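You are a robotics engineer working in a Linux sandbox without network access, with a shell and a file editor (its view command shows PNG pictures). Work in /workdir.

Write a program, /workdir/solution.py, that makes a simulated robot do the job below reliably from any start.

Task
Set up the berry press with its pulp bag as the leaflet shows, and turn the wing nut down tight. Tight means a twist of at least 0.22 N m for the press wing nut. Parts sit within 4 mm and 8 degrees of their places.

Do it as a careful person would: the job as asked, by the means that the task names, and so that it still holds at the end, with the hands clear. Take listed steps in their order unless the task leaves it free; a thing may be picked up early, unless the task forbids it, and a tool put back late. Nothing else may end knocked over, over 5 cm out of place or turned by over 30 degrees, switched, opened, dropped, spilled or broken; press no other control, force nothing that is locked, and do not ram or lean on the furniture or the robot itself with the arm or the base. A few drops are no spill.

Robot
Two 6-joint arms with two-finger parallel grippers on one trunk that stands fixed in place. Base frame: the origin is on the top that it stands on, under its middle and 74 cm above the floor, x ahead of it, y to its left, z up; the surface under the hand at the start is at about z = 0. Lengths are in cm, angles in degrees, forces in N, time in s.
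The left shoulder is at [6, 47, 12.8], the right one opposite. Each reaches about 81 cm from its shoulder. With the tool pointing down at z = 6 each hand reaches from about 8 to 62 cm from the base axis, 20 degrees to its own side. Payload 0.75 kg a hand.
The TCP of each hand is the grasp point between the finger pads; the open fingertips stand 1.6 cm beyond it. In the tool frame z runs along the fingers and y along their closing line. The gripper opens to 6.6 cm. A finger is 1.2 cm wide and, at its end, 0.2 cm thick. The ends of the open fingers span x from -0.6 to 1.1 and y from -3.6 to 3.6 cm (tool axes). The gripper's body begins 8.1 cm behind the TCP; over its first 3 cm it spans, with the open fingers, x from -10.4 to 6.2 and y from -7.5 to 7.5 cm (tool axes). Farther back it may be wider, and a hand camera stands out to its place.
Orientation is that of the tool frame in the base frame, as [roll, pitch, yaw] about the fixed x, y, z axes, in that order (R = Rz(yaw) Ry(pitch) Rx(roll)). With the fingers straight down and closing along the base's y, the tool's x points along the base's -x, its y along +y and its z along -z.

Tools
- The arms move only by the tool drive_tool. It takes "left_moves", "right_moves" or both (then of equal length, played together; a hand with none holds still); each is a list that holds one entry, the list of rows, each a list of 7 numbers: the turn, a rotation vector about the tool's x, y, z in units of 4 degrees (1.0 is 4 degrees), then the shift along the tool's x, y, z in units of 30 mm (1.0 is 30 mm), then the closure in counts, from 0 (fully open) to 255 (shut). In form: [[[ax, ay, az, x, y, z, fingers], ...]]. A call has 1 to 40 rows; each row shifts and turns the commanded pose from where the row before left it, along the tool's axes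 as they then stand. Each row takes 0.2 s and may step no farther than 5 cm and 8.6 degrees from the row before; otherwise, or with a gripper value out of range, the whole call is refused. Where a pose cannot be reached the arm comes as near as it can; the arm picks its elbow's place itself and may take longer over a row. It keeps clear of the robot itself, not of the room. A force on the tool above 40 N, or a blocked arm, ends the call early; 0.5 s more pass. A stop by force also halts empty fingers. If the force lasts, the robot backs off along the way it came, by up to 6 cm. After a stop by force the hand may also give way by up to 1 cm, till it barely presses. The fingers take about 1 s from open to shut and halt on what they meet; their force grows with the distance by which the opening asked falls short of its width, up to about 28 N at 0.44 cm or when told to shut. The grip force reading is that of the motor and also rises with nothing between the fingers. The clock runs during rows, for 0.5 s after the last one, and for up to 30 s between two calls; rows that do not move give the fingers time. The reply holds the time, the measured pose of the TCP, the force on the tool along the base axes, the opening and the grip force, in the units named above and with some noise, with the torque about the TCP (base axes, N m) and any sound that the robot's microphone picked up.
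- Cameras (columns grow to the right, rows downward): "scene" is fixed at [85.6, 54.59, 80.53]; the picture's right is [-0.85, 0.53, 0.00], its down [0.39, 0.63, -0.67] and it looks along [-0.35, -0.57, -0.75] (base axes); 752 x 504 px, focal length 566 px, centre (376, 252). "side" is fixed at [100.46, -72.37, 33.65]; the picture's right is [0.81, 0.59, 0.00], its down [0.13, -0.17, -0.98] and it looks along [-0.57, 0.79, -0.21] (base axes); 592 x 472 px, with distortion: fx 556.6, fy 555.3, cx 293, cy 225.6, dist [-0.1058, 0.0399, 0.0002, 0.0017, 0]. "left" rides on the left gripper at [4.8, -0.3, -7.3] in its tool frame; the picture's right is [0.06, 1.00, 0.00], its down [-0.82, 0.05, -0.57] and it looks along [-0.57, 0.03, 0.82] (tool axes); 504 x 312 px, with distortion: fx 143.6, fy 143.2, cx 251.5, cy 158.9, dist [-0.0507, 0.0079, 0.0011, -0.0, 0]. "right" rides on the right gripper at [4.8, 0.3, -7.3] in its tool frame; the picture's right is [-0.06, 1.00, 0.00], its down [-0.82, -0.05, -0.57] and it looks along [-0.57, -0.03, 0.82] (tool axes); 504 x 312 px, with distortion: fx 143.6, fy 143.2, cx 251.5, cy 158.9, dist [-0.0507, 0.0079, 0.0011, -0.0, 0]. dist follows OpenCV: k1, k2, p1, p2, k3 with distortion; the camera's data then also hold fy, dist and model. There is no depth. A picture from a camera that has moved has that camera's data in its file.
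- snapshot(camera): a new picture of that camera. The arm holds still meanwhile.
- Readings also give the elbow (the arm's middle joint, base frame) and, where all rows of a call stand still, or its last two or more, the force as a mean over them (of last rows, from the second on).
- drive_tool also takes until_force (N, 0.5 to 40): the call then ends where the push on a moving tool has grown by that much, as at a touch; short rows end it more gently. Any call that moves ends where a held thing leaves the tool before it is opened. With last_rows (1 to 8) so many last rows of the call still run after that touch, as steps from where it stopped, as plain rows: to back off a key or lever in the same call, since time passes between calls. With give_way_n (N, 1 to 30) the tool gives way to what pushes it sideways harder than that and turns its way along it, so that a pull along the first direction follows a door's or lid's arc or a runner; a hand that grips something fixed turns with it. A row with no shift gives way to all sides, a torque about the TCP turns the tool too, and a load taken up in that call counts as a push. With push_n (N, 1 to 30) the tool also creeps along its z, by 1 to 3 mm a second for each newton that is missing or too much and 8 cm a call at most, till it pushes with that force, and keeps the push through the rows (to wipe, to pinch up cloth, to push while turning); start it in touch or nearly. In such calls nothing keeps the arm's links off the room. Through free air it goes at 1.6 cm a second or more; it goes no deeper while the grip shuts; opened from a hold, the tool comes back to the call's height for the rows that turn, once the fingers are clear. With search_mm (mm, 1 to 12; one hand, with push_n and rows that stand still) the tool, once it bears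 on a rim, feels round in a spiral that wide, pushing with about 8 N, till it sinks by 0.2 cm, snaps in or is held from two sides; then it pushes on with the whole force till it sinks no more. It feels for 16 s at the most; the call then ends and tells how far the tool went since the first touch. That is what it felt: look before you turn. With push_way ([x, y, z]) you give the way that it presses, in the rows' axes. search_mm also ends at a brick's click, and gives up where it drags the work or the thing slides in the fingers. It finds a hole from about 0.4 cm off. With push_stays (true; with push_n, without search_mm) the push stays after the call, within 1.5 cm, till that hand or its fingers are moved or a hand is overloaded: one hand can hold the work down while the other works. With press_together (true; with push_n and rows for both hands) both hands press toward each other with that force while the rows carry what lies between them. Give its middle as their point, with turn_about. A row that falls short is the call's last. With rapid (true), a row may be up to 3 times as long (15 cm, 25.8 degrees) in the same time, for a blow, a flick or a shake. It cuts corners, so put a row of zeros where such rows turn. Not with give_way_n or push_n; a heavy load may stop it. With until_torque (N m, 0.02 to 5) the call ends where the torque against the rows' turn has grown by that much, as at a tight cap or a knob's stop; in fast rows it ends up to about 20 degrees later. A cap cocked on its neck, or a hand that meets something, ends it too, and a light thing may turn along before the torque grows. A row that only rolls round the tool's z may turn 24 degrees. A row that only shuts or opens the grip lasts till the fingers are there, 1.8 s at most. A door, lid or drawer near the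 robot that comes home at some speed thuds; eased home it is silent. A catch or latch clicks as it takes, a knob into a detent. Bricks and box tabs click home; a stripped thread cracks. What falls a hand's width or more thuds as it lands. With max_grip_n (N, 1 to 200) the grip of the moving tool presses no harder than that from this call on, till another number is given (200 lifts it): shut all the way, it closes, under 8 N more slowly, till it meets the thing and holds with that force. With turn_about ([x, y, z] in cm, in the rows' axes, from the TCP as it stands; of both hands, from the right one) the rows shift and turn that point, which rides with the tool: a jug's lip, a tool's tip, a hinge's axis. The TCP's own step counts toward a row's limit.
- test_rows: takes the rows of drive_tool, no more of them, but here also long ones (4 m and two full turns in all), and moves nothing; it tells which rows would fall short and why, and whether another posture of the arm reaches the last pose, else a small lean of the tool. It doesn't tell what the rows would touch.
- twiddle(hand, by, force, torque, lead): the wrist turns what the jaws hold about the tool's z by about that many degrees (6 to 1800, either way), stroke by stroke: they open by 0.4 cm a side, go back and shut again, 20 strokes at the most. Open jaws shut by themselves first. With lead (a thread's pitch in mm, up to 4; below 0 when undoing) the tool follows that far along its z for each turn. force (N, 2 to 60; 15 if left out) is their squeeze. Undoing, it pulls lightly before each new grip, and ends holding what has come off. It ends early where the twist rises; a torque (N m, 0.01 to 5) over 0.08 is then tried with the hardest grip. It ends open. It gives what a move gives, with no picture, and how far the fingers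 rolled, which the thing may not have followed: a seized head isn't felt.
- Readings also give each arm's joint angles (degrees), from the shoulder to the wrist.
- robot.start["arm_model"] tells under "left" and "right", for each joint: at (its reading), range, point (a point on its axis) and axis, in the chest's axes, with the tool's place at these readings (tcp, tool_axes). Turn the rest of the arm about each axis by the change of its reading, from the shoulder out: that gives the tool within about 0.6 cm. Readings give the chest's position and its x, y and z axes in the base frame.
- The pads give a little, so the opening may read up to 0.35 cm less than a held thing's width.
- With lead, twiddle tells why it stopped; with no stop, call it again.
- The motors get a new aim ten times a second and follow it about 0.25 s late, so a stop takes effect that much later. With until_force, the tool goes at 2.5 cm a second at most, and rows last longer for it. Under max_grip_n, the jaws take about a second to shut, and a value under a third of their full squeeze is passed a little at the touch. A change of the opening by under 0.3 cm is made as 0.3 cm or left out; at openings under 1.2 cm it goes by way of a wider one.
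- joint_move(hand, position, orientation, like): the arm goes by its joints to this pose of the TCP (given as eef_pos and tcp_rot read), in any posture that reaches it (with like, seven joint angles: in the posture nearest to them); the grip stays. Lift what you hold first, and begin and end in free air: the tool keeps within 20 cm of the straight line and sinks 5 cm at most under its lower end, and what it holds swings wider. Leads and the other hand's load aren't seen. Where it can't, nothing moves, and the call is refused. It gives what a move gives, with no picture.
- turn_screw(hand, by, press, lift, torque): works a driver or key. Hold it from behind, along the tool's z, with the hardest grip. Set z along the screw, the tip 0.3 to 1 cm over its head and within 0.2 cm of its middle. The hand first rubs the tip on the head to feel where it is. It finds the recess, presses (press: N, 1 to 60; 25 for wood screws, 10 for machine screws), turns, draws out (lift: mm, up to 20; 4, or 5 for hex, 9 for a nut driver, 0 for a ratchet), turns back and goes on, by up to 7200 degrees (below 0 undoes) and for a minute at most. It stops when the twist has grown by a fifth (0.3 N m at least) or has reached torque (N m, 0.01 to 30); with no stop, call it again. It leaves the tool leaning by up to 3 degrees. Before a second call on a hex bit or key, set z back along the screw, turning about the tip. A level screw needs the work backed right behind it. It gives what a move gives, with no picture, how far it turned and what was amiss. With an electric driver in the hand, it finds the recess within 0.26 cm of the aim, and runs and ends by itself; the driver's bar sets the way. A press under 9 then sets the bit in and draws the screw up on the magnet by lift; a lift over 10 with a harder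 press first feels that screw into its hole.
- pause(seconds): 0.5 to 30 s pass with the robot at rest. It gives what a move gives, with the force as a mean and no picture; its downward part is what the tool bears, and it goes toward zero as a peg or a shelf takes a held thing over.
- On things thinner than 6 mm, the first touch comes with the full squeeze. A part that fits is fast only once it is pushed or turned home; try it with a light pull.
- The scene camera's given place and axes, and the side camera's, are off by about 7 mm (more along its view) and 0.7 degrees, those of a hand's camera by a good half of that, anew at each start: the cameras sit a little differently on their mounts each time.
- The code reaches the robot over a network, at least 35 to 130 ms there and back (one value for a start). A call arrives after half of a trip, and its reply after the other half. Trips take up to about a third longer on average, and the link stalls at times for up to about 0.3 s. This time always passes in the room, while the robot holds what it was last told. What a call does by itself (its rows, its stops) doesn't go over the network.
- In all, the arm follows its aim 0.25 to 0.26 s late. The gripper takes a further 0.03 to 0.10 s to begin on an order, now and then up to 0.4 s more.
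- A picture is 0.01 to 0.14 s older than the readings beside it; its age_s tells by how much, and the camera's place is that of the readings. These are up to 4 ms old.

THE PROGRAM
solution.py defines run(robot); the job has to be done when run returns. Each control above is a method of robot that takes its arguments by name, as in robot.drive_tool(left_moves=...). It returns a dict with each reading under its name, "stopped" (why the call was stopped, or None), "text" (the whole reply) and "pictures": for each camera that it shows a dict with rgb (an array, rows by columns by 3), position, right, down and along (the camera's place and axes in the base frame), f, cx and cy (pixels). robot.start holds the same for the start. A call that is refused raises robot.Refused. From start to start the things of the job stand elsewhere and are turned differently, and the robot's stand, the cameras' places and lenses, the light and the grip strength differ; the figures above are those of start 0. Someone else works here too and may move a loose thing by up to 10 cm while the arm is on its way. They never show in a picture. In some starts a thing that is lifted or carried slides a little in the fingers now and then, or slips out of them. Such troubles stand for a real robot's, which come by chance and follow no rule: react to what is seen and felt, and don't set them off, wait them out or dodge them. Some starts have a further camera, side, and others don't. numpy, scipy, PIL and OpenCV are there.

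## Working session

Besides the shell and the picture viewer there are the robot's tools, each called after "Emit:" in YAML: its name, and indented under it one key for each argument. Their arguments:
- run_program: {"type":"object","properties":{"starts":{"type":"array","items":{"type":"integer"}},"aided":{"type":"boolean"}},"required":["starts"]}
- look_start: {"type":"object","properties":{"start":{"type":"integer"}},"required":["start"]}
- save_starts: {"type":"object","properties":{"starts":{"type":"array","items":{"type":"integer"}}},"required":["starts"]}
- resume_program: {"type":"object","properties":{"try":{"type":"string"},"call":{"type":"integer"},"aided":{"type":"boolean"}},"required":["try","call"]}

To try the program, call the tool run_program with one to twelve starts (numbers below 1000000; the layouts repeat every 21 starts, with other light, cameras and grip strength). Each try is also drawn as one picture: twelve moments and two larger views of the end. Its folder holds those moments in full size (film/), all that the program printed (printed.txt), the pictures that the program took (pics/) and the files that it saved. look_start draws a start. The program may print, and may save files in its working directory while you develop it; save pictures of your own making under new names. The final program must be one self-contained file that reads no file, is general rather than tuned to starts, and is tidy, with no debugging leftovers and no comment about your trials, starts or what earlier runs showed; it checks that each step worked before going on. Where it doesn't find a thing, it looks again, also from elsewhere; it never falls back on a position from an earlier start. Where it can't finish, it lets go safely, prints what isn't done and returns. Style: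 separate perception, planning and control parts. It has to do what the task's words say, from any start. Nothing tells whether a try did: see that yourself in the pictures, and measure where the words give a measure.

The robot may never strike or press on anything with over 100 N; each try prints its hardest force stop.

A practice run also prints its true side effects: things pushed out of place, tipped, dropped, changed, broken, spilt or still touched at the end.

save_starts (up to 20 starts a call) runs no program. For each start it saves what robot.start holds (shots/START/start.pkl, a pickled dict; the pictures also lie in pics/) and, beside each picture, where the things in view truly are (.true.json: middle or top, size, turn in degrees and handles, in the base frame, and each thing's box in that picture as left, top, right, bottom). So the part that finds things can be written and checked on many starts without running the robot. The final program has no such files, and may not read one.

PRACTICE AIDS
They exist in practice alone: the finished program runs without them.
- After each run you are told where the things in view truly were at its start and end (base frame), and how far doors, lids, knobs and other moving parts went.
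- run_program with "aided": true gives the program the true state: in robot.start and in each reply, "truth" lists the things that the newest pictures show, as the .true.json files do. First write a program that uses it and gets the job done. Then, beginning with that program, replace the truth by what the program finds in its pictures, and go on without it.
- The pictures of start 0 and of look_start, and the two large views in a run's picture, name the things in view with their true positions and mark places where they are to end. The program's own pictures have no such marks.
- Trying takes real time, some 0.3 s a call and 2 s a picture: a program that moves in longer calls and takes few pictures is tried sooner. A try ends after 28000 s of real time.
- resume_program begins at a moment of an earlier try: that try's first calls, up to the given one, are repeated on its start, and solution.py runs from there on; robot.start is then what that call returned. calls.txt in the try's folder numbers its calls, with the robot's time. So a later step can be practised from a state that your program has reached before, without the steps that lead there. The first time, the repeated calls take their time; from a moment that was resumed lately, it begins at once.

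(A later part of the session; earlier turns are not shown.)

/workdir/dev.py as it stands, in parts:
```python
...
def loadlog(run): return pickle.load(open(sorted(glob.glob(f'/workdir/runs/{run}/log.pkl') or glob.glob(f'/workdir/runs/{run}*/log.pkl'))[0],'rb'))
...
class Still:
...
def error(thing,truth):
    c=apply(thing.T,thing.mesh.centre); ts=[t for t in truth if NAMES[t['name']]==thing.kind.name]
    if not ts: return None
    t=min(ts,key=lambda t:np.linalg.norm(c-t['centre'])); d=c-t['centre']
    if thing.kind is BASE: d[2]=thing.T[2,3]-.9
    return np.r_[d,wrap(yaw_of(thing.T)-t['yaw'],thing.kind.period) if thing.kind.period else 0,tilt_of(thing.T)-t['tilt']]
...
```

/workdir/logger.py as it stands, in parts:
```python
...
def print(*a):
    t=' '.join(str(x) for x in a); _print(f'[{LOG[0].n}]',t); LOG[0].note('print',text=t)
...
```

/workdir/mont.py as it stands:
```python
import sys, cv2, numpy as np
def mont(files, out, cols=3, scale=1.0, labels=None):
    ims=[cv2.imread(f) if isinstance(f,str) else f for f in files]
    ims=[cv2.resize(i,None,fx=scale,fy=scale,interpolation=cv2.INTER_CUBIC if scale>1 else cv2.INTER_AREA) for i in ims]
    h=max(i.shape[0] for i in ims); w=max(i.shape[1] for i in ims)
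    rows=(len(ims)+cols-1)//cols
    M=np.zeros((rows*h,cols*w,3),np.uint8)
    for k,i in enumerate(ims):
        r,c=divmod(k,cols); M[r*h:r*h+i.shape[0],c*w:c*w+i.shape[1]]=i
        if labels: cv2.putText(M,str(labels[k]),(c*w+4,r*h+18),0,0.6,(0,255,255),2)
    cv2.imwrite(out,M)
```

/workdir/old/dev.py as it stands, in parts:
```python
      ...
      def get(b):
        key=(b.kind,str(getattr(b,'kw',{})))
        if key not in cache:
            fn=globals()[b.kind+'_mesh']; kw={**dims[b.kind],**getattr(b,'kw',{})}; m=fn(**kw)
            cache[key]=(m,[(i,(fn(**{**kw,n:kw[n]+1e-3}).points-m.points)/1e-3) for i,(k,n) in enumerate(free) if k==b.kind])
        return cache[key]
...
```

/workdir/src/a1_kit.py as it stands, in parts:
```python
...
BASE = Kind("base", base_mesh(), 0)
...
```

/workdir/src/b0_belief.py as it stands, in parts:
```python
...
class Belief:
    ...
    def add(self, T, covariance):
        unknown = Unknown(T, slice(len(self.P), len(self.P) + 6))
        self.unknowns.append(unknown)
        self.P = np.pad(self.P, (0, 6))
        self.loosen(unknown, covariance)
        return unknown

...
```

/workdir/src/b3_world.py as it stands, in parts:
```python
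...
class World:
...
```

View /workdir/tmp/b.png

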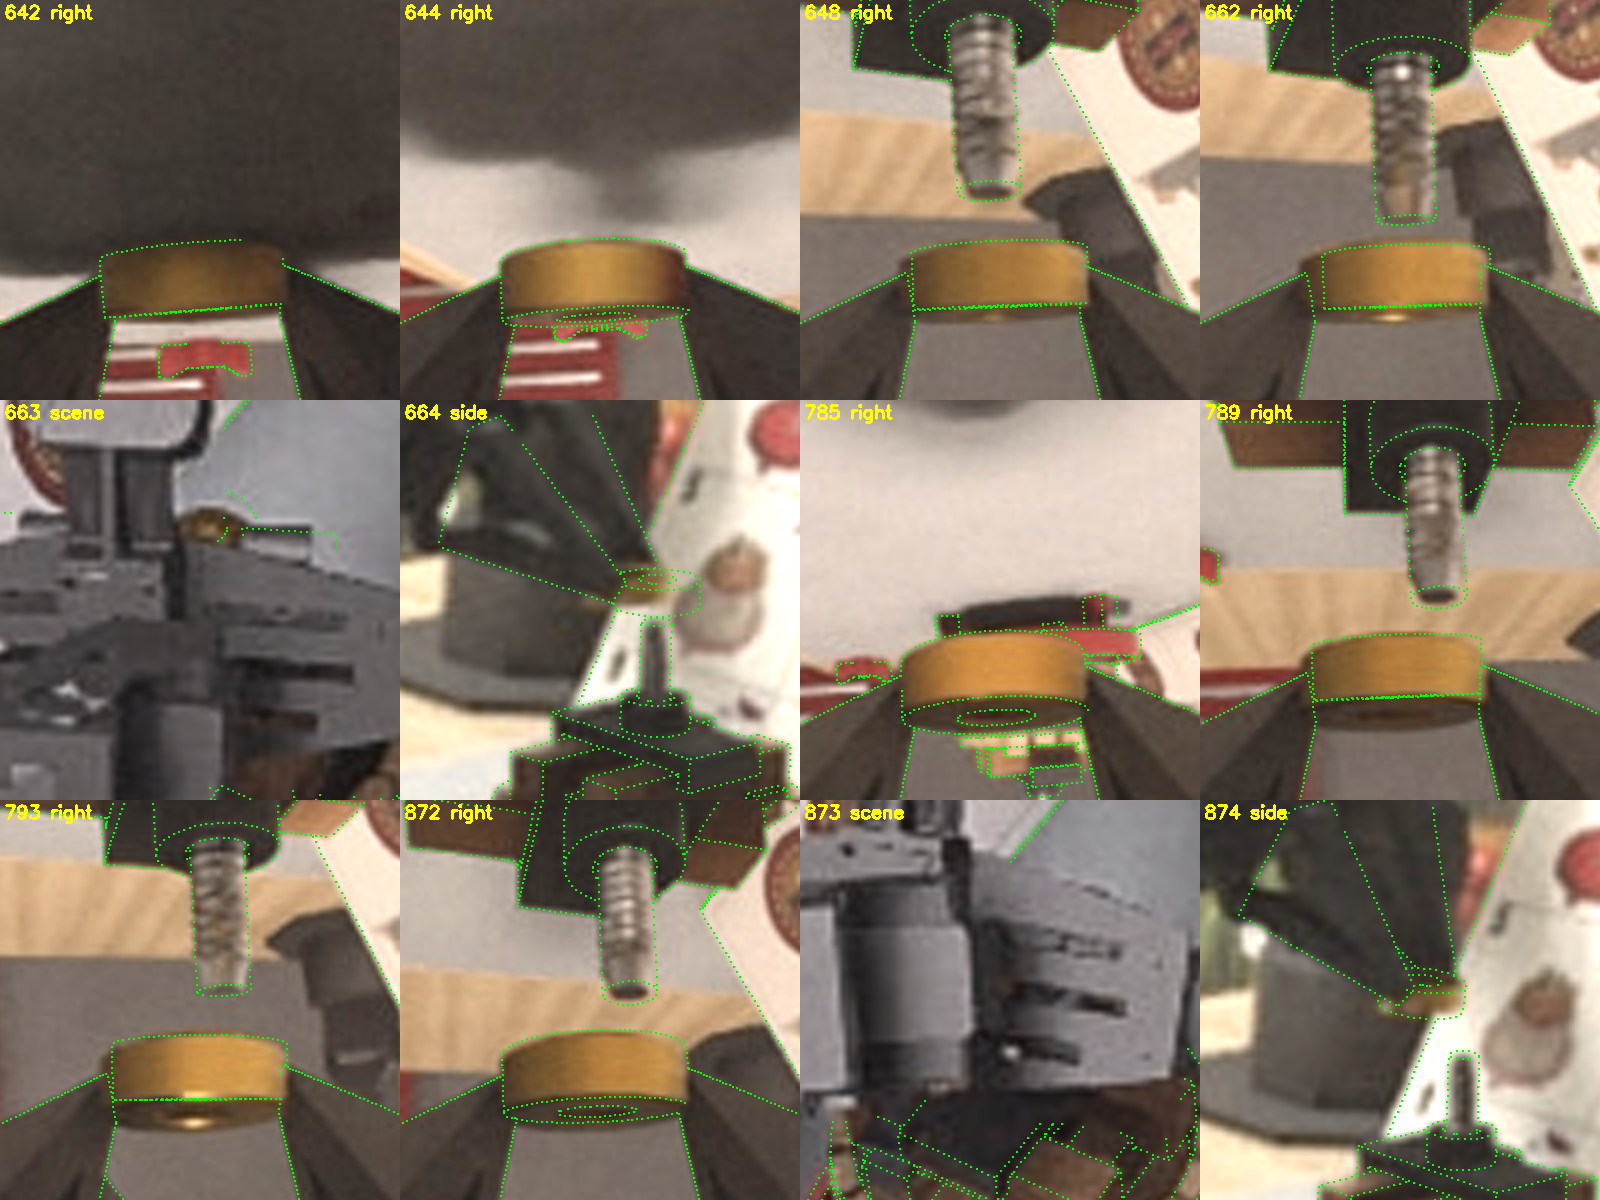

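View /workdir/tmp/a.png

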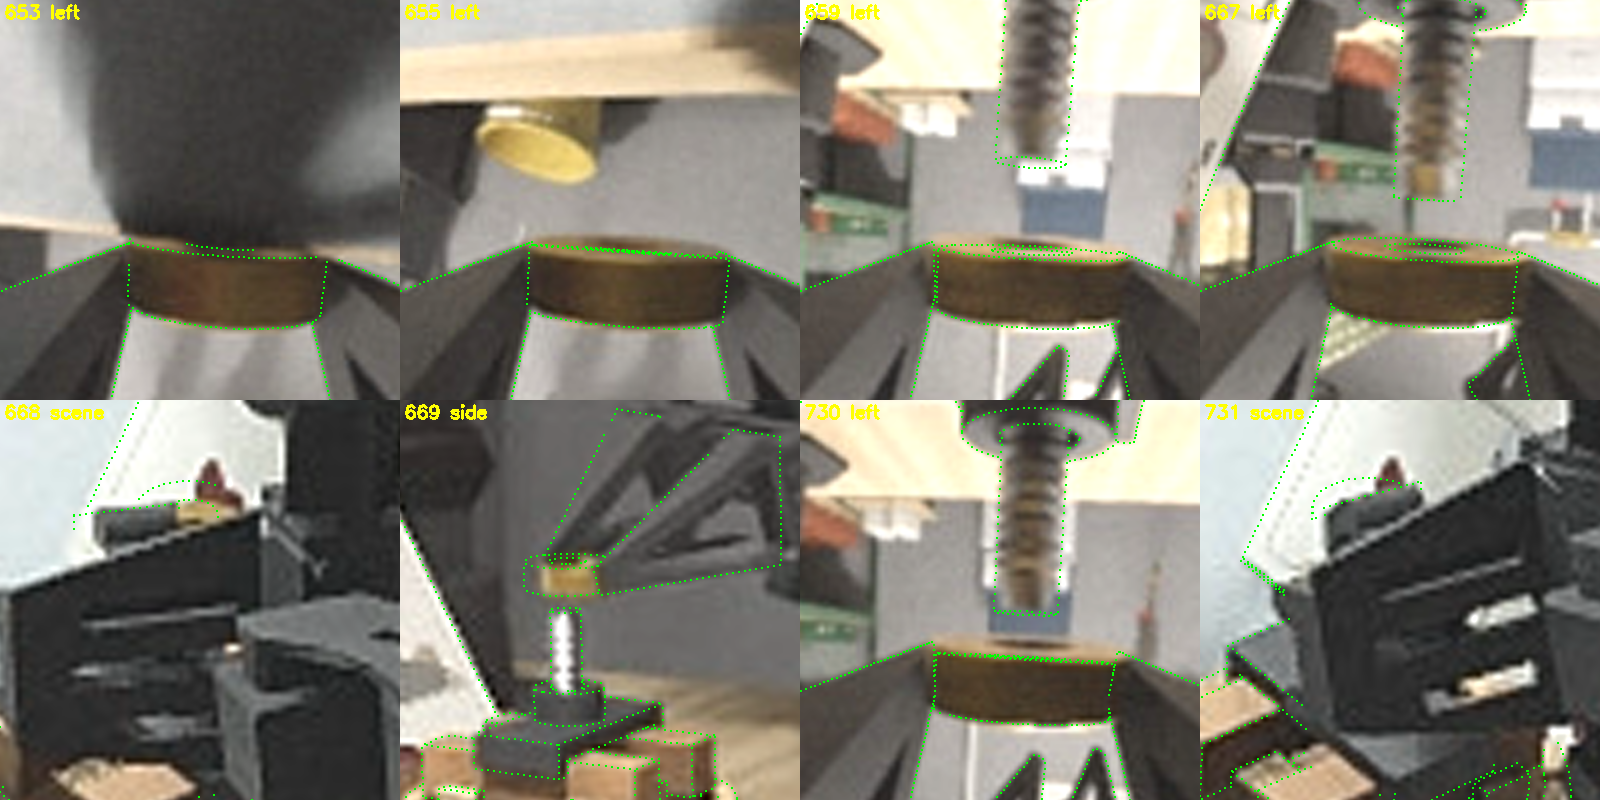

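```bash
cd /workdir && sed -n 1,202p src/b1_vision.py
```

```text
# =============================================================================
# Perception: pictures, colours and edges
# =============================================================================

# For each stuff, against the board's colour: the ends of its range in (log R/G, log G/B), the
# scatter about that range, and its least and greatest log brightness.
TINTS = np.array([(0.27, 0.02, 0.90, 0.06, 0.040, -9, 9),      # RED
                  (0.15, -0.05, 0.52, -0.18, 0.035, -9, 9),    # PINK
                  (-0.04, -0.03, 0.05, 0.06, 0.030, 0.15, 9),  # WHITE
                  (0.01, 0.00, 0.03, 0.01, 0.030, -9, -0.55),  # BLACK
                  (0.10, 0.27, 0.26, 0.58, 0.035, -9, 9),      # BRASS
                  (0.16, 0.14, 0.27, 0.28, 0.025, -9, -0.1),   # BROWN
                  (0.12, 0.14, 0.24, 0.29, 0.025, -9, 9),      # PINE
                  (0.03, 0.02, 0.15, 0.06, 0.040, -9, 9),      # STEEL
                  (-0.01, -0.01, 0.00, 0.00, 0.018, -9, 0.12),  # MAT
                  (0.03, 0.04, 0.06, 0.06, 0.018, -9, 9),      # PAPER
                  (0.09, 0.14, 0.13, 0.21, 0.018, -0.4, 9)],   # TABLE
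                 np.float32)
GLARE = 0.2


def likeness(tints, stuff, leniency=1.0, shade=0.0):
    """From 0 to 1: how well colours (brightness and two hues, against the board's) suit a stuff."""
    a0, b0, a1, b1, scatter, darkest, brightest = np.moveaxis(TINTS[stuff], -1, 0)
    light, a, b = tints[..., 0], tints[..., 1] - a0, tints[..., 2] - b0
    da, db = a1 - a0, b1 - b0
    along = np.clip((a * da + b * db) / (da * da + db * db), 0, 1)
    off_hue = ((a - along * da) ** 2 + (b - along * db) ** 2) / (scatter * leniency) ** 2
    off_light = np.maximum(np.maximum(darkest - shade - light, light - brightest), 0) / (0.1 * leniency ** 2)
    glint = ((light > GLARE) & (stuff == BRASS)) * np.float32(0.75)
    return np.maximum(np.exp(-0.5 * (off_hue + off_light ** 2)), glint)


class Placed:
    """Something whose pose is the product of a chain."""

    def __init__(self, chain):
        self.chain, self.T = chain, pose_of(chain)


class Body(Placed):
    """A mesh in a picture. One that isn't traced only hides what is behind it."""

    def __init__(self, mesh, chain, traced=True, owner=None):
        super().__init__(chain)
        self.mesh, self.traced, self.owner = mesh, traced, owner


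def camera_pose(picture):
    """The camera's given place; its axes are right, down and along."""
    u, _, vt = np.linalg.svd(np.column_stack([picture[axis] for axis in ("right", "down", "along")]))
    return pose(picture["position"], u @ vt)


class View(Placed):
    """One picture with its lens."""

    def __init__(self, picture, chain):
        super().__init__(chain)
        self.rgb = np.asarray(picture["rgb"], np.float32)
        self.focal = np.array([picture["f"], picture.get("fy", picture["f"])])
        self.middle = np.array([picture["cx"], picture["cy"]]) - (0 if "dist" in picture else 0.5)
        self.dist = np.array(picture.get("dist", np.zeros(5)), float)
        self.size = np.array(self.rgb.shape[1::-1])
        r, g, b = cv2.split(np.sqrt(self.rgb + 8))
        self.channels = cv2.merge([(r + 2 * g + b) / 4, 1.2 * (r - g), 0.9 * ((r + g) / 2 - b)])
        r, g, b = cv2.split(np.log(cv2.GaussianBlur(self.rgb, (0, 0), 0.6) + 6))
        self.tints = cv2.merge([(r + g + b) / 3, r - g, g - b])

    def pixels(self, points):
        """Pixels of base frame points; those behind the camera land far outside the picture."""
        local = (points - self.T[:3, 3]) @ self.T[:3, :3]
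        depth = np.maximum(local[..., 2], 1e-2)
        x, y = np.clip(local[..., 0] / depth, -6, 6), np.clip(local[..., 1] / depth, -6, 6)
        x = np.where(local[..., 2] > 0.5, x, 6)
        k1, k2, p1, p2, k3 = self.dist
        r2 = x * x + y * y
        gain = 1 + r2 * (k1 + r2 * (k2 + r2 * k3))
        bent = np.stack([x * gain + 2 * p1 * x * y + p2 * (r2 + 2 * x * x),
                         y * gain + p1 * (r2 + 2 * y * y) + 2 * p2 * x * y], -1)
        return bent * self.focal + self.middle

    def inside(self, pixels, margin=3):
        return ((pixels >= margin) & (pixels <= self.size - 1 - margin)).all(-1)

    def commonest_tint(self, points):
        """The well lit colour that most of these points have, or None if too few show it."""
        pixels = self.pixels(points)
        tints = look_up(self.tints, pixels[None])[0][self.inside(pixels)]
        tints = tints[(np.abs(tints[:, 1:]) < 0.12).all(1) & (tints[:, 0] < np.log(252))]
        if len(tints) < 25:
            return None
        alike = np.linalg.norm(tints[:, None, 1:] - tints[None, :, 1:], axis=2) < 0.015
        tints = tints[alike[alike.sum(1).argmax()]]
        return np.r_[np.percentile(tints[:, 0], 75), np.median(tints[:, 1:], 0)].astype(np.float32)


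def look_up(image, pixels):
    """Bilinear samples of an image at an (n, m, 2) array of pixels."""
    return cv2.remap(image, pixels.astype(np.float32), None, cv2.INTER_LINEAR, borderMode=cv2.BORDER_REPLICATE)


def hidden(eye, points, bodies, slack=0.12):
    """Which points lie behind a body, seen from eye."""
    result = np.zeros(len(points), bool)
    rays = points - eye
    lengths = np.linalg.norm(rays, axis=1)
    ends = rays * (1 - slack / lengths[:, None])
    for body in bodies:
        mesh, axes = body.mesh, body.T[:3, :3]
        middle = apply(body.T, mesh.centre) - eye
        nearest = np.clip(rays @ middle / lengths ** 2, 0, 1)[:, None] * rays - middle
        near = np.flatnonzero(((nearest ** 2).sum(1) < mesh.radius ** 2) & ~result)
        if len(near):
            local_eye = (eye - body.T[:3, 3]) @ axes
            facing = mesh.normals @ local_eye - mesh.offsets > 1e-3
            corners = mesh.points[mesh.faces[facing]] - local_eye
            solver = np.linalg.inv(corners.transpose(0, 2, 1)).astype(np.float32)
            local = (ends[near] @ axes).astype(np.float32)
            a, b, c = (local @ solver[:, k].T for k in range(3))
            result[near] = ((np.minimum(np.minimum(a, b), c) > 0) & (a + b + c > 1)).any(1)
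    return result


class Outline:
    """Points on the edges of one body that one view shows, and what the picture has there."""

    def __init__(self, view, body, bodies, spacing=2.0, most=320):
        self.view, self.body = view, body
        mesh, eye = body.mesh, view.T[:3, 3]
        facing = mesh.normals @ apply(inv(body.T), eye) > mesh.offsets
        one, other = facing[mesh.edges[:, 2]], facing[mesh.edges[:, 3]]
        drawn = (one != other) | (mesh.sharp & one)
        edges = np.where(one[:, None], mesh.edges, mesh.edges[:, [1, 0, 3, 2]])[drawn]
        starts, ends = mesh.points[edges[:, 0]], mesh.points[edges[:, 1]]
        a, b = (unit(apply(body.T, p) - eye) for p in (starts, ends))
        total = np.r_[0, np.cumsum(np.linalg.norm(a - b, axis=1) * view.focal[0])]
        step = max(spacing, total[-1] / most)
        marks = np.arange(step / 2, total[-1], step)
        k = np.searchsorted(total, marks) - 1
        local = starts[k] + ((marks - total[k]) / np.diff(total)[k])[:, None] * (ends - starts)[k]
        points = apply(body.T, local)
        pixels = view.pixels(points)
        tangents = unit(view.pixels(points + 0.02 * unit(ends - starts)[k] @ body.T[:3, :3].T) - pixels)
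        keep = view.inside(pixels)
        keep[keep] = ~hidden(eye, points[keep], bodies)
        self.local, self.pixels, self.tangents = local[keep], pixels[keep], tangents[keep]
        self.rim, self.stuff = (one != other)[drawn][k[keep]], mesh.stuff[edges[k[keep], 2]]
        self.outward = self.tangents[:, ::-1] * [-1, 1]
        self.offsets = self.strengths = self.slopes = None

    def scan(self, reach):
        """Look across each edge point for steps in the picture that have the right colour inside."""
        points = apply(self.body.T, self.local)
        self.pixels = self.view.pixels(points)
        nudged = self.view.pixels(points[:, None] + 0.01 * np.eye(3)) - self.pixels[:, None]
        self.slopes = (nudged * self.outward[:, None]).sum(2) / 0.01
        offsets = np.arange(-reach - 1, reach + 1.01, 0.5)
        line = self.pixels[:, None] + offsets[:, None] * self.outward[:, None]
        colours = sum(look_up(self.view.channels, line + side * self.tangents[:, None]) for side in (-1, 0, 1)) / 3
        slope = np.linalg.norm(colours[:, 2:] - colours[:, :-2], axis=2)
        before, peak, after = slope[:, :-2], slope[:, 1:-1], slope[:, 2:]
        is_step = (peak >= before) & (peak > after)
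        inner = look_up(self.view.tints, line[:, 2:-2] - 1.6 * self.outward[:, None])
        suits = 0.1 + 0.9 * likeness(inner, self.stuff[:, None], 2.2, shade=1.2)
        self.offsets = offsets[2:-2] + 0.25 * (before - after) / np.minimum(before - 2 * peak + after, -1e-6) * is_step
        self.strengths = is_step * suits * peak ** 2 / (peak ** 2 + 0.4 ** 2)

    def votes(self, blur):
        """The edge points, how far outside each one the steps lie (pixels), and how much each step counts."""
        points = apply(self.body.T, self.local)
        gaps = self.offsets - ((self.view.pixels(points) - self.pixels) * self.outward).sum(1)[:, None]
        return points, gaps, self.strengths * np.exp(-0.5 * (gaps / blur) ** 2)

    def equations(self, blur):
        """Normal equations for the body's twist against the view; errors common to all points are allowed for."""
        points, gaps, votes = self.votes(blur)
        total = votes.sum(1)
        gaps, weights = (votes * gaps).sum(1) / (total + 1e-9), total / (total + 0.25)
        J = np.column_stack([self.slopes, np.cross(points, self.slopes), self.rim, self.outward, gaps])
        M = J.T @ (J * weights[:, None]) / (0.8 + 0.5 * blur ** 2)
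        common = M[6:9, 6:9] + np.diag(1 / np.square([0.3, 0.15, 0.15]))
        M -= M[:, 6:9] @ np.linalg.solve(common, M[6:9])
        return M[:6, :6], M[:6, 9]

    def support(self):
        """For each point, from 0 to 1: whether the picture has an edge right there."""
        return self.votes(1.0)[2].max(1)


def refresh(placed):
    for item in placed:
        item.T = pose_of(item.chain)


def trace(views, bodies):
    outlines = [Outline(view, body, bodies) for view in views for body in bodies if body.traced]
    return [outline for outline in outlines if len(outline.local) > 4]
```

```bash
cd /workdir && sed -n '/^class Grip/,/^class Fork/p' src/c0_planning.py | head -250; grep -n "^class \|^def \|^[A-Z_, ]* = " src/c0_planning.py
```

```text
7:BACK_OFF = 4.5
8:UNSAFE = 0.4
9:WIDE_BERTH, NARROW_BERTH = 1.3, 0.6
10:HAND_BOX = Mesh(box(-3, 6.2, -6.5, 6.5, -9.5, 1.6, BLACK))
14:def cloud(mesh, spacing):
25:def hand_cloud(width):
35:def backed_off(T, distance=BACK_OFF):
39:class Room:
91:            T = backed_off(T, back)
107:def joint_line(a, b, step, eased=False):
113:def ready_posture(hand, x=42, y=33, z=27):
124:REGRASP, AWKWARD, DEAD_END = 1.5, 7.0, 50.0
133:def is_astride(mesh, tool, opening):
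139:def skewed(tool, skew):
144:def pinches(mesh, point, across, width, cost=0.0, depth=0.0):
156:def wall_pinches(point, lean, cost):
162:def grips_of(kind):
183:def alike(kind, T):
188:def poise(kind):
193:def rise_from(world, kind, T):
201:def standing(mesh, spot, axes):
206:def free_spots(room, mesh, count=13):
218:def hand_tree(width):
222:def crowding(T, width, other_width):
232:def meeting(world, grips):
249:class TransferPlanner:
256:    SKEWS = (0, -15, 15, -30, 30, -45, 45, -58, 58)
377:def way_in(room, mesh, T, height):
390:class Fork:
393:    OPENING, HEIGHT, MIDDLE, BACK = 4.6, 1.6, np.array([0.2, 0.0, 0.9]), 3.8
394:    FIRST_ROLL, LAST_ROLL, SLACK = -80, 160, 60
```

```bash
cd /workdir && export OMP_NUM_THREADS=1 OPENBLAS_NUM_THREADS=1; cat > lw.py <<'EOF'
"""lw.py prefixes: for each lowering onto the press: lean, looks needed, error of the part against the base at first look"""
from dev import *
KINDS=[t.kind for t in World(Still(0)).things]; R={}
class TT:
    def __init__(s,k,T): s.kind,s.mesh,s.T=k,k.mesh,T
for run in sorted(f for p in sys.argv[1:] for f in glob.glob(f'runs/{p}*')):
    try: L=loadlog(os.path.basename(run))
    except Exception: continue
    cur=None; truth=[]; seen=set()
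    for name,k,d in L:
        if name=='snapshot' and k['camera']=='scene' and d.get('truth'): truth=d['truth']
        if k=='print':
            w=d['text'].split()
            if w[0] in('lower','release','recover'): cur=None
            if w[0]=='lower' and 'base' in w and (w[1] not in seen or w[1] in('plate','block')): cur=[int(w[-1]),0,None,run[14:]]; R.setdefault(w[1],[]).append(cur); seen.add(w[1])
        if k=='look' and cur:
            cur[1]+=1
            if cur[2] is None:
                for kind,(T,known,holder,m) in zip(KINDS,d['things']):
                    if holder:
                        try: cur[2]=np.hypot(*(error(TT(kind,T),truth)[:2]-error(TT(BASE,d['things'][1][0]),truth)[:2]))
                        except Exception: cur[2]=np.nan
for n,r in R.items():
    o=''
    for a,b in ((0,25),(25,33),(33,42),(42,50),(50,58),(58,180)):
        x=[c for c in r if a<=c[0]<b and c[2] is not None]
        if x: o+=f" | {a}-{b}: n{len(x)} tries {np.mean([c[1]-1 for c in x]):.1f} err {np.nanmedian([c[2] for c in x]):.2f}/{np.nanmax([c[2] for c in x]):.2f}"
    print(n,o)
EOF
python lw.py 040 041 043 044 047 050 2>&1 | grep -v Warn
```

```text
grate  | 33-42: n4 tries 1.0 err 0.06/0.09 | 42-50: n15 tries 1.1 err 0.05/0.14 | 50-58: n25 tries 1.0 err 0.06/0.14
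bag  | 33-42: n44 tries 1.1 err 0.07/0.14
drum  | 33-42: n19 tries 1.0 err 0.09/0.19 | 42-50: n25 tries 1.0 err 0.07/0.19
plate  | 0-25: n23 tries 1.0 err 0.08/0.20 | 25-33: n24 tries 1.0 err 0.07/0.15 | 33-42: n22 tries 1.0 err 0.07/0.13 | 42-50: n18 tries 1.1 err 0.05/0.16 | 50-58: n1 tries 1.0 err 0.06/0.06
block  | 0-25: n19 tries 1.1 err 0.08/0.16 | 25-33: n20 tries 1.0 err 0.06/0.12 | 33-42: n32 tries 1.0 err 0.06/0.13 | 42-50: n17 tries 1.0 err 0.06/0.12
yoke  | 0-25: n3 tries 1.0 err 0.06/0.08 | 25-33: n21 tries 1.0 err 0.06/0.13 | 33-42: n12 tries 1.2 err 0.07/0.13 | 42-50: n8 tries 1.1 err 0.06/0.11
ring  | 0-25: n4 tries 1.0 err 0.06/0.14 | 25-33: n4 tries 1.0 err 0.04/0.05 | 33-42: n12 tries 1.0 err 0.06/0.16 | 42-50: n8 tries 1.0 err 0.07/0.10 | 50-58: n11 tries 1.1 err 0.10/0.21 | 58-180: n5 tries 2.8 err 0.49/0.98
nut  | 0-25: n1 tries 1.0 err 0.04/0.04 | 25-33: n27 tries 1.0 err 0.05/0.12 | 33-42: n11 tries 1.3 err 0.07/0.10 | 42-50: n3 tries 2.3 err 0.08/0.14 | 50-58: n2 tries 1.0 err 0.10/0.10
```

```bash
cd /workdir && sed -n 120,388p src/c0_planning.py
```

```text
# Planning: grips, and where to take a part up and put it down
# =============================================================================

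# Costs: of a further grasp, of a way that is worth bettering, and of one that doesn't lead to a seat.
REGRASP, AWKWARD, DEAD_END = 1.5, 7.0, 50.0

# tool: the tool's pose in the part's axes. width: what the fingers close on.
Grip = namedtuple("Grip", "tool width cost")
# twin: a turn of the part's axes that leaves its look unchanged. opening, skew: how the fingers come at it.
# target: where it goes, in the axes of the support. sequel: the transfer of a hand that takes it over there.
Transfer = namedtuple("Transfer", "cost thing hand grip twin opening skew support target sequel", defaults=[None])


def is_astride(mesh, tool, opening):
    """Whether the open fingers get to a pose in a part's axes without touching the part."""
    points = hand_cloud(round(opening, 1))[0]
    return all(mesh.distance(apply(backed_off(tool, back), points)).min() > 0.1 for back in (0, 1.5))


def skewed(tool, skew):
    """A grip turned about its pinch, to reach a far part. The closing fingers then turn the part into line."""
    return swung(tool, apply(tool, PINCH), skew)


def pinches(mesh, point, across, width, cost=0.0, depth=0.0):
    """Grips from all round a point. The fingers close along a heading (None: along z) and reach on by `depth`."""
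    grips = []
    for side, lean in itertools.product((-90, 90), range(-180, 180, 9)):
        if across is None:
            axes, extra = rot("y", 90) @ lean_axes(side, lean), 0.0
        else:
            axes, extra = lean_axes(across + side, lean), 0.15 * (lean < 0) + min(abs(lean) / 130, 0.5) ** 2
        grips.append(Grip(pose(point, axes) @ pose(depth * UP - PINCH), width, cost + extra))
    return [grip for grip in grips if is_astride(mesh, grip.tool, width + 0.4)]


def wall_pinches(point, lean, cost):
    """Grips on the bag's wall, leaning away from its middle so that the hand keeps clear of the spindle."""
    return [Grip(pose(point, lean_axes(180, lean) @ rot("z", roll)) @ pose(-PINCH), 4.25, cost) for roll in (-90, 90)]


@lru_cache(None)
def grips_of(kind):
    """The grips that a part offers. The dear ones are for when it lies badly."""
    if kind is BAG:
        return wall_pinches((3.15, 0, 1.95), 25, 0.0) + wall_pinches((3.35, 0, 2.5), 29, 4.0)
    sites = {
        GRATE: [((0, 0, 1.6), 90, 2.4), ((4.4, 0, 0.27), None, 0.55, 4)],
        DRUM: [((5.76, 0, 6.1), 0, 1.0, 0, 0.7)],
        PLATE: [((x, 2.6, z), 90, 1.6, 0.1 * abs(x)) for x, z in ((-2, 2), (-0.6, 2.2), (0.6, 2.2), (2, 2))]
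               + [((x, 2.55, 0.4), 90, 5.05, 5) for x in (-1.2, 1.2)]
               + [((x, y, 0.49), None, 1.0, 4) for x, y in ((-2.2, 0.9), (0, 4.3), (2.2, 0.9))],
        BLOCK: [((0, y, 1.65), 0, 1.78, 0.06 * y * y) for y in (1, 2, 3)]
               + [((x, 3, 0.99), None, 2.0, 4) for x in (-0.4, 0.4)],
        YOKE: [((0, 0, 2.25), across, 2.56, 0.6) for across in range(0, 180, 30)]
              + [((x, 0, 1.0), 90, 3.58, x) for x in (0, 2.6)] + [((2.3, y, 0.94), None, 0.7, 4) for y in (-1, 1)],
        RING: [((0, 0, 0.9), 90, 3.16), ((0, 0, 1.2), 90, 3.16, 5)],
        NUT: [((0, 0, 1.1), 90, 2.56), ((2.3, 0, 1.5), 90, 0.76, 1.5)]
             + [((0, y, 0.99), None, 2.0, 4) for y in (-0.7, 0.7)],
    }
    return [grip for site in sites[kind] for grip in pinches(kind.mesh, *site)]


def alike(kind, T):
    """The poses in which a part looks the same as at T."""
    return [T @ turn("z", yaw) for yaw in range(0, 360, kind.period or 12)]


def poise(kind):
    """How a part is held over its seat. The bag is tipped towards the hand to leave the inner finger room."""
    return pose((-0.11, 0, 0.7), rot("y", 9)) if kind is BAG else SAME


def rise_from(world, kind, T):
    """How far a part at T has to go straight up to be free."""
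    x, y, z = apply(inv(world.base.T), T[:3, 3])
    if np.hypot(x, y) < (5 if kind is DRUM else 1.5) and kind not in (PLATE, BLOCK):
        return max(ROD_TOP - z, 0) + 1.5
    return 4.5 if z > PAN_FLOOR else 3.5


def standing(mesh, spot, axes):
    """The pose with these axes in which a mesh has its middle over a spot and its lowest point level with it."""
    return pose(spot - np.r_[(axes @ mesh.centre)[:2], (mesh.points @ axes[2]).min()], axes)


def free_spots(room, mesh, count=13):
    """Points on the board, well apart, with room for a part."""
    cells = TABLE_GRID[::3, ::3].reshape(-1, 3) + BOARD_TOP * UP
    cells = cells[(past_edge(room.board, cells)[0] < -mesh.half.max() - 1) & (cells[:, 0] > room.board[0, 3] - 12)]
    gaps, spots = np.minimum(room.gaps(cells + UP), room.gaps(cells + 3 * UP)), []
    while len(spots) < count and gaps.max() > mesh.half.max() + 1.5:
        spots.append(cells[gaps.argmax()])
        gaps[np.linalg.norm(cells - spots[-1], axis=1) < 9] = 0
    return spots


@lru_cache(None)
def hand_tree(width):
    return cKDTree(hand_cloud(width)[0])


def crowding(T, width, other_width):
    """A cost for a second hand at T in the first one's axes; infinite where the two could touch."""
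    (_, strays), (points, other_strays) = hand_cloud(round(width, 1)), hand_cloud(round(other_width, 1))
    if T[2, 2] > 0.35:
        return np.inf
    gaps, nearest = hand_tree(round(width, 1)).query(apply(T, points), distance_upper_bound=5)
    safety = (gaps / (other_strays + strays[nearest % len(strays)])).min()
    return 3 * max(1 - safety / 5, 0) ** 2 if safety > 1.7 else np.inf


def meeting(world, grips):
    """Where over the press two hands, given by their rooms, best hold a part at once: (cost, its pose)."""
    across = sum(np.sign(room.hand.linkage.shoulder[1]) * grip.tool[:3, 2] for room, grip in grips.items())
    level = rot("x", np.degrees(np.arcsin(unit(across)[2]))) @ rot("z", -90 - heading(across))
    attitudes = [rot("z", yaw) @ rot("x", tip) @ rot("y", roll) @ level
                 for yaw in (-20, 0, 20) for tip in (-20, 0, 20) for roll in range(0, 360, 15)]
    poses = np.array([pose((world.base.T[0, 3] + ahead, 0, height), axes)
                      for ahead, height in ((0, 26), (6, 23), (6, 29), (12, 20)) for axes in attitudes])
    costs = sum(room.hand.linkage.strain(room.hand.linkage.inverse(backed_off(poses @ grip.tool, back))) / 2
                for room, grip in grips.items() for back in (0, BACK_OFF))
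    for k in np.argsort(costs)[:6]:
        if costs[k] < np.inf and all(room.safety(backed_off(poses[k] @ grip.tool, back), grip.width) > 2
                                     for room, grip in grips.items() for back in (0, BACK_OFF)):
            return costs[k], poses[k]
    return np.inf, None


class TransferPlanner:
    """Finds a part's cheapest way to a seat: straight there, by a place on the board, or from hand to hand.

    A table holds what each hand and grip costs at each place. It starts with the joints' strain alone, and
    the room for the hand is worked out only for entries that lie on the best way so far.
    """

    SKEWS = (0, -15, 15, -30, 30, -45, 45, -58, 58)

    def __init__(self, world, thing, seats, whim=0.0, berth=WIDE_BERTH):
        kind = thing.kind
        skews = self.SKEWS if kind.period and thing.holder is world.board and tilt_of(thing.T) < 25 else (0,)
        rooms = {hand: Room(world, hand, thing, berth) for hand in world.hands.values()}
        self.world, self.thing, self.held = world, thing, thing.holder in rooms
        self.seats, self.openings = len(seats), {}
        self.rows = [(room, grip) for room in rooms.values() for grip in grips_of(kind)]
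        spots, yaws = free_spots(self.rows[0][0], kind.mesh), range(0, kind.period or 1, 20)
        places = [thing.T] + [world.base.T @ seat for seat in seats]
        attitudes = [(SAME[:3, :3], 0.0)] + [(thing.T[:3, :3], 0.4)] * bool(self.held or tilt_of(thing.T) > 5)
        places += [standing(kind.mesh, spot + finger_room * UP, rot("z", yaw) @ axes)
                   for (axes, finger_room), spot, yaw in itertools.product(attitudes, spots, yaws)]
        self.rises = np.array([rise_from(world, kind, T) for T in places])
        self.poses = np.repeat([alike(kind, T) for T in places], len(skews), 1)
        self.poses[1:1 + self.seats] = self.poses[1:1 + self.seats] @ poise(kind)
        self.skews = np.resize(skews, self.poses.shape[1])
        tolls = np.where(self.skews, np.inf, 0.0) + [[0.4 * tilt_of(T)] for T in places]
        tolls[0] = np.where(self.skews, 0.8 + np.abs(self.skews) / 15, 0.0)
        if self.held:
            self.rows.append((rooms[thing.holder], Grip(inv(thing.place.T), thing.holder.width, 0.0)))
        self.costs = np.array([self.strains(*row, tolls) for row in self.rows])
        self.costs += whim * np.random.default_rng(round(100 * whim)).random(self.costs.shape)
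        if self.held:
            self.costs[:, 0] = np.inf
            self.costs[-1, 0, 0], self.openings[len(self.rows) - 1, 0, 0] = 0.0, None

    def strains(self, room, grip, tolls):
        approaches = {skew: skewed(grip.tool, skew) for skew in set(self.skews)}
        tools, linkage = self.poses @ [approaches[skew] for skew in self.skews], room.hand.linkage
        possible = (tools[..., 2, 2] < -0.25) & (tolls < np.inf)
        costs, tools = np.full(possible.shape, np.inf), tools[possible]
        raised = tools.copy()
        raised[:, 2, 3] += self.rises[np.nonzero(possible)[0]]
        costs[possible] = linkage.strain(linkage.inverse(np.array([tools, raised, backed_off(tools)]))).max(0)
        return costs + tolls + grip.cost / 2

    def examine(self, row, place, twin):
        """Add to an entry what the lack of room costs there, at the best opening of the fingers."""
        (room, grip), skew = self.rows[row], self.skews[twin]
        T, best = self.poses[place, twin] @ skewed(grip.tool, skew), (np.inf, None)
        safety = np.inf if not skew or is_astride(self.thing.mesh, skewed(grip.tool, skew), WIDEST) else 0.0
        lifts = [(shifted(T, share * self.rises[place] * UP), grip.width) for share in (0.5, 1)]
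        for gap in (WIDEST,) if skew else (0.3, 0.55, 0.9):
            opening = min(grip.width + 2 * gap, WIDEST)
            for probe in [(backed_off(T, share * BACK_OFF), opening) for share in (0, 0.3, 1)] + lifts:
                safety = min(safety, room.safety(*probe)) if safety >= UNSAFE else 0.0
            cost, lifts = 2 * max(1 - safety / 5, 0) ** 2 + 2 * max(0.9 - gap, 0) ** 2, []
            if safety < UNSAFE or cost > best[0]:
                break
            best = cost, opening
        self.costs[row, place, twin] += best[0]
        self.openings[row, place, twin] = best[1]

    def destination(self, entry):
        support = self.world.base if entry[1] <= self.seats else self.world.board
        return support, inv(support.T) @ self.poses[entry[1:]]

    def transfer(self, cost, entry, *destination):
        (room, grip), twin = self.rows[entry[0]], inv(self.thing.T) @ self.poses[entry[1:]]
        opening, skew = self.openings[entry], self.skews[entry[2]]
        return Transfer(cost, self.thing, room.hand, grip, twin, opening, skew, *destination)

    def solve(self, direct=True):
        """The first leg of the cheapest way and that way's cost, or None. At worst it just ends on the board."""
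        costs, goals = self.costs.min(2), slice(1, 1 + self.seats)
        while True:
            firsts = costs[:, :1] + costs
            seconds = costs + costs[:, goals].min(1, keepdims=True, initial=np.inf) + REGRASP
            onward = seconds.min(0, initial=DEAD_END)
            onward[0], onward[goals] = np.inf, 0.0 if direct else np.inf
            totals = firsts.min(0) + onward
            place = totals.argmin()
            if totals[place] == np.inf:
                return None
            first, second = firsts[:, place].argmin(), seconds[:, place].argmin()
            way = [(first, 0), (first, place)]
            if 0 < onward[place] < DEAD_END:
                way += [(second, place), (second, 1 + costs[second, goals].argmin())]
            way = [(*entry, self.costs[entry].argmin()) for entry in way]
            doubtful = [entry for entry in way if entry not in self.openings]
            if not doubtful:
                return self.transfer(totals[place], way[0], *self.destination(way[1]))
            entry = min(doubtful, key=lambda entry: entry[1] or self.seats + 0.5)
            self.examine(*entry)
            costs[entry[:2]] = self.costs[entry[:2]].min()

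    def cheapest(self, tolls):
        """For each row that has one, the cheapest examined entry and its cost with a toll for each place."""
        for row, costs in enumerate(self.costs):
            while (costs + tolls[:, None]).min() < np.inf:
                entry = row, *np.unravel_index((costs + tolls[:, None]).argmin(), costs.shape)
                if entry in self.openings:
                    yield self.costs[entry] + tolls[entry[1]], entry
                    break
                self.examine(*entry)

    def solve_in_air(self):
        """The cheapest way on which one hand passes the part to the other, or None."""
        places, pairs, best = np.arange(len(self.poses)), [], None
        gives = self.cheapest(np.where(places, np.inf, 0.0))
        takes = self.cheapest(np.where(places, 3 * REGRASP * (places > self.seats), np.inf))
        twins = alike(self.thing.kind, SAME)[::1 if self.thing.kind.period else 5]
        for (first, give), (second, take), twin in itertools.product(gives, takes, twins):
            (giver, given), (taker, taken) = self.rows[give[0]], self.rows[take[0]]
            if giver is not taker:
                cramp = crowding(inv(given.tool) @ twin @ taken.tool, given.width + 0.8, taken.width + 1.6)
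                pairs.append((first + second + cramp + 3 * REGRASP, give, take, twin))
        for cost, give, take, twin in sorted(pairs, key=lambda pair: pair[0])[:150]:
            if cost >= (best.cost if best else np.inf):
                break
            (giver, given), (taker, taken) = self.rows[give[0]], self.rows[take[0]]
            strain, T = meeting(self.world, {giver: given, taker: taken._replace(tool=twin @ taken.tool)})
            if cost + strain < (best.cost if best else np.inf):
                opening = taken.width + 1.6
                sequel = Transfer(cost, self.thing, taker.hand, taken, twin, opening, 0, *self.destination(take))
                best = self.transfer(cost + strain, give, self.world.base, inv(self.world.base.T) @ T, sequel)
        return best


def way_in(room, mesh, T, height):
    """The pose close to T, shifted and turned on the level, to which a part comes down with most room."""
    points = np.vstack([cloud(mesh, 0.4) + rise * T[2, :3] for rise in np.arange(0.25, max(height, 0.3), 0.7)])
    points = points[room.gaps(apply(T, points)) < 0.45]
    if not len(points):
        return T
    points = points[::len(points) // 1500 + 1]
    draws = np.vstack([np.zeros(6), np.random.default_rng(0).normal(0, (1, 1, 0, 0, 0, 1), (250, 6))])
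    poses = [moved(T, draw * (0.15, 0.15, 0, 0, 0, 0.04)) for draw in draws]
    gaps = np.array([room.gaps(apply(P, points)).min() for P in poses])
    return poses[np.argmin((np.maximum(0.15 - gaps, 0) / 0.04) ** 2 + (draws ** 2).sum(1))]
```

```bash
cd /workdir && cat dev.py | cut -c1-220
```

```text
import json,glob,pickle,os,time,sys
from mont import mont
for f in sorted(glob.glob('/workdir/src/*.py')): exec(compile(open(f).read(),f,'exec'))
np.set_printoptions(precision=2,suppress=True,linewidth=190,legacy='1.25')
import collections; NAMES=collections.defaultdict(str,{'berry press base':'base','drain grate':'grate','berry pulp bag':'bag','slatted press drum':'drum','half-round press plate':'plate','press block':'block','press yoke
def draw(view,bodies,scale=3,crop=None,col=(0,255,0),gain=1):
    im=cv2.resize(cv2.convertScaleAbs(view.rgb[:,:,::-1],alpha=gain),None,fx=scale,fy=scale,interpolation=cv2.INTER_CUBIC)
    for b in bodies:
        if not b.traced: continue
        o=Outline(view,b,bodies,spacing=max(1,5/scale),most=2000)
        for p in np.round((o.pixels+0.5)*scale-0.5).astype(int): im[p[1]:p[1]+1+(scale>2),p[0]:p[0]+1+(scale>2)]=col
    if crop is not None:
        x,y,w,h=[int(v*scale) for v in crop]; x=max(0,min(x,im.shape[1]-w)); y=max(0,min(y,im.shape[0]-h)); im=im[y:y+h,x:x+w]
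    return im
def around(view,p,w,h=None):
    p=view.pixels(np.asarray(p,float)); h=h or w; return (p[0]-w/2,p[1]-h/2,w,h)
def loadlog(run): return pickle.load(open(sorted(glob.glob(f'/workdir/runs/{run}/log.pkl') or glob.glob(f'/workdir/runs/{run}*/log.pkl'))[0],'rb'))
def pic(p):
    p=dict(p); p['rgb']=cv2.imdecode(p['rgb'],cv2.IMREAD_COLOR); return p
class Still:
    def __init__(s,n): s.start=pickle.load(open(f'shots/{n}/start.pkl','rb')); s.truth=json.load(open(f'shots/{n}/pics/000_scene.true.json'))['things']
    def snapshot(s,camera): return s.start
def error(thing,truth):
    c=apply(thing.T,thing.mesh.centre); ts=[t for t in truth if NAMES[t['name']]==thing.kind.name]
    if not ts: return None
    t=min(ts,key=lambda t:np.linalg.norm(c-t['centre'])); d=c-t['centre']
    if thing.kind is BASE: d[2]=thing.T[2,3]-.9
    return np.r_[d,wrap(yaw_of(thing.T)-t['yaw'],thing.kind.period) if thing.kind.period else 0,tilt_of(thing.T)-t['tilt']]
class Replay:
    """steps through a log; .pics(w) yields (index,camera) after feeding the replies to w"""
    def __init__(s,run):
        s.log=loadlog(run); s.start=dict(s.log[0][2]); s.start['pictures']={c:pic(p) for c,p in s.start['pictures'].items()}; s.now=dict(s.start['pictures'])
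    def snapshot(s,camera): return {'pictures':s.now}
    def pics(s,w):
        for i,(name,k,d) in enumerate(s.log):
            if name in('start','note'): continue
            if name=='snapshot': c=k['camera']; s.now[c]=pic(d['pictures'][c]); yield i,c
            elif 'left_eef_pos' in d: w.take(d)
def tw(T): t=twist_between(SAME,T); return np.r_[t[:3],np.degrees(t[3:])]
def sd(w,u): t=np.sqrt(np.diag(w.belief.P)[u.slot]); return np.r_[t[:3],np.degrees(t[3:])]
def put_truth(w,truth,noise=.3):
    used=set()
    for t in w.things:
        for k,u in enumerate(truth):
            if NAMES[u['name']]==t.kind.name and k not in used:
                used.add(k); R=rot('z',u['yaw']); T=pose(np.array(u['centre'])-R@t.mesh.centre,R)
                if t is w.board: T[2,3]=.9; w.put(t,T,spread((2,2,0),(0,0,2)))
                else: w.lay(t,at_rest(t.mesh,T,w.board.T),1.5,8)
                break
def truth_world(n):
    r=Still(n); w=World(r); tr=list(r.truth)
    for c in ('side','left','right'):
        for u in json.load(open(f'shots/{n}/pics/000_{c}.true.json'))['things']:
            if not any(u['centre']==t['centre'] for t in tr): tr.append(u)
    put_truth(w,tr); w.leaflet.place.T=pose((0,16.4,0))
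    for h in w.hands.values(): h.q=ready_posture(h)
    B=flat_pose(*w.base.T[:3,3],yaw_of(w.board.T)); P,K=w.all(PLATE),w.all(BLOCK)
    if np.cos(np.radians(yaw_of(P[0].T)-yaw_of(B)))<np.cos(np.radians(yaw_of(P[1].T)-yaw_of(B))): P=P[::-1]
    return w,[(t,B@s) for t,s in [(w.all(GRATE)[0],flat_pose(0,0,2.8)),(w.all(BAG)[0],flat_pose(0,0,3.33)),(w.all(DRUM)[0],flat_pose(0,0,2.8)),(P[0],flat_pose(0,0,7.33)),(P[1],flat_pose(0,0,7.33,180)),(K[0],flat_pose(-2.
def loadfind(f):
    class U(pickle.Unpickler):
        def persistent_load(s,n): return eval(n)
    w,t,views,m,truth=U(open(f,'rb')).load(); return w,t,views,m,[u for T in truth for u in T]
def world_at(run,n):
    """the believed world at the last look up to call n, without its uncertainties"""
    r=Replay(run); w=World(r); d=[d for name,k,d in r.log if k=='look' and d['n']<=n][-1]
    for s,(T,width) in d['hands'].items(): h=w.hands[s]; h.q=h.linkage.inverse(T); h.width=width
    for t,(T,known,side,m) in zip(w.things,d['things']):
        if t is w.board: w.put(t,T,spread())
        elif side: w.put(t,inv(w.hands[side].tool())@T,spread(),w.hands[side])
        elif known: w.lay(t,T,.1,1)
    j=Job.__new__(Job); j.world=w; return w,j
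```

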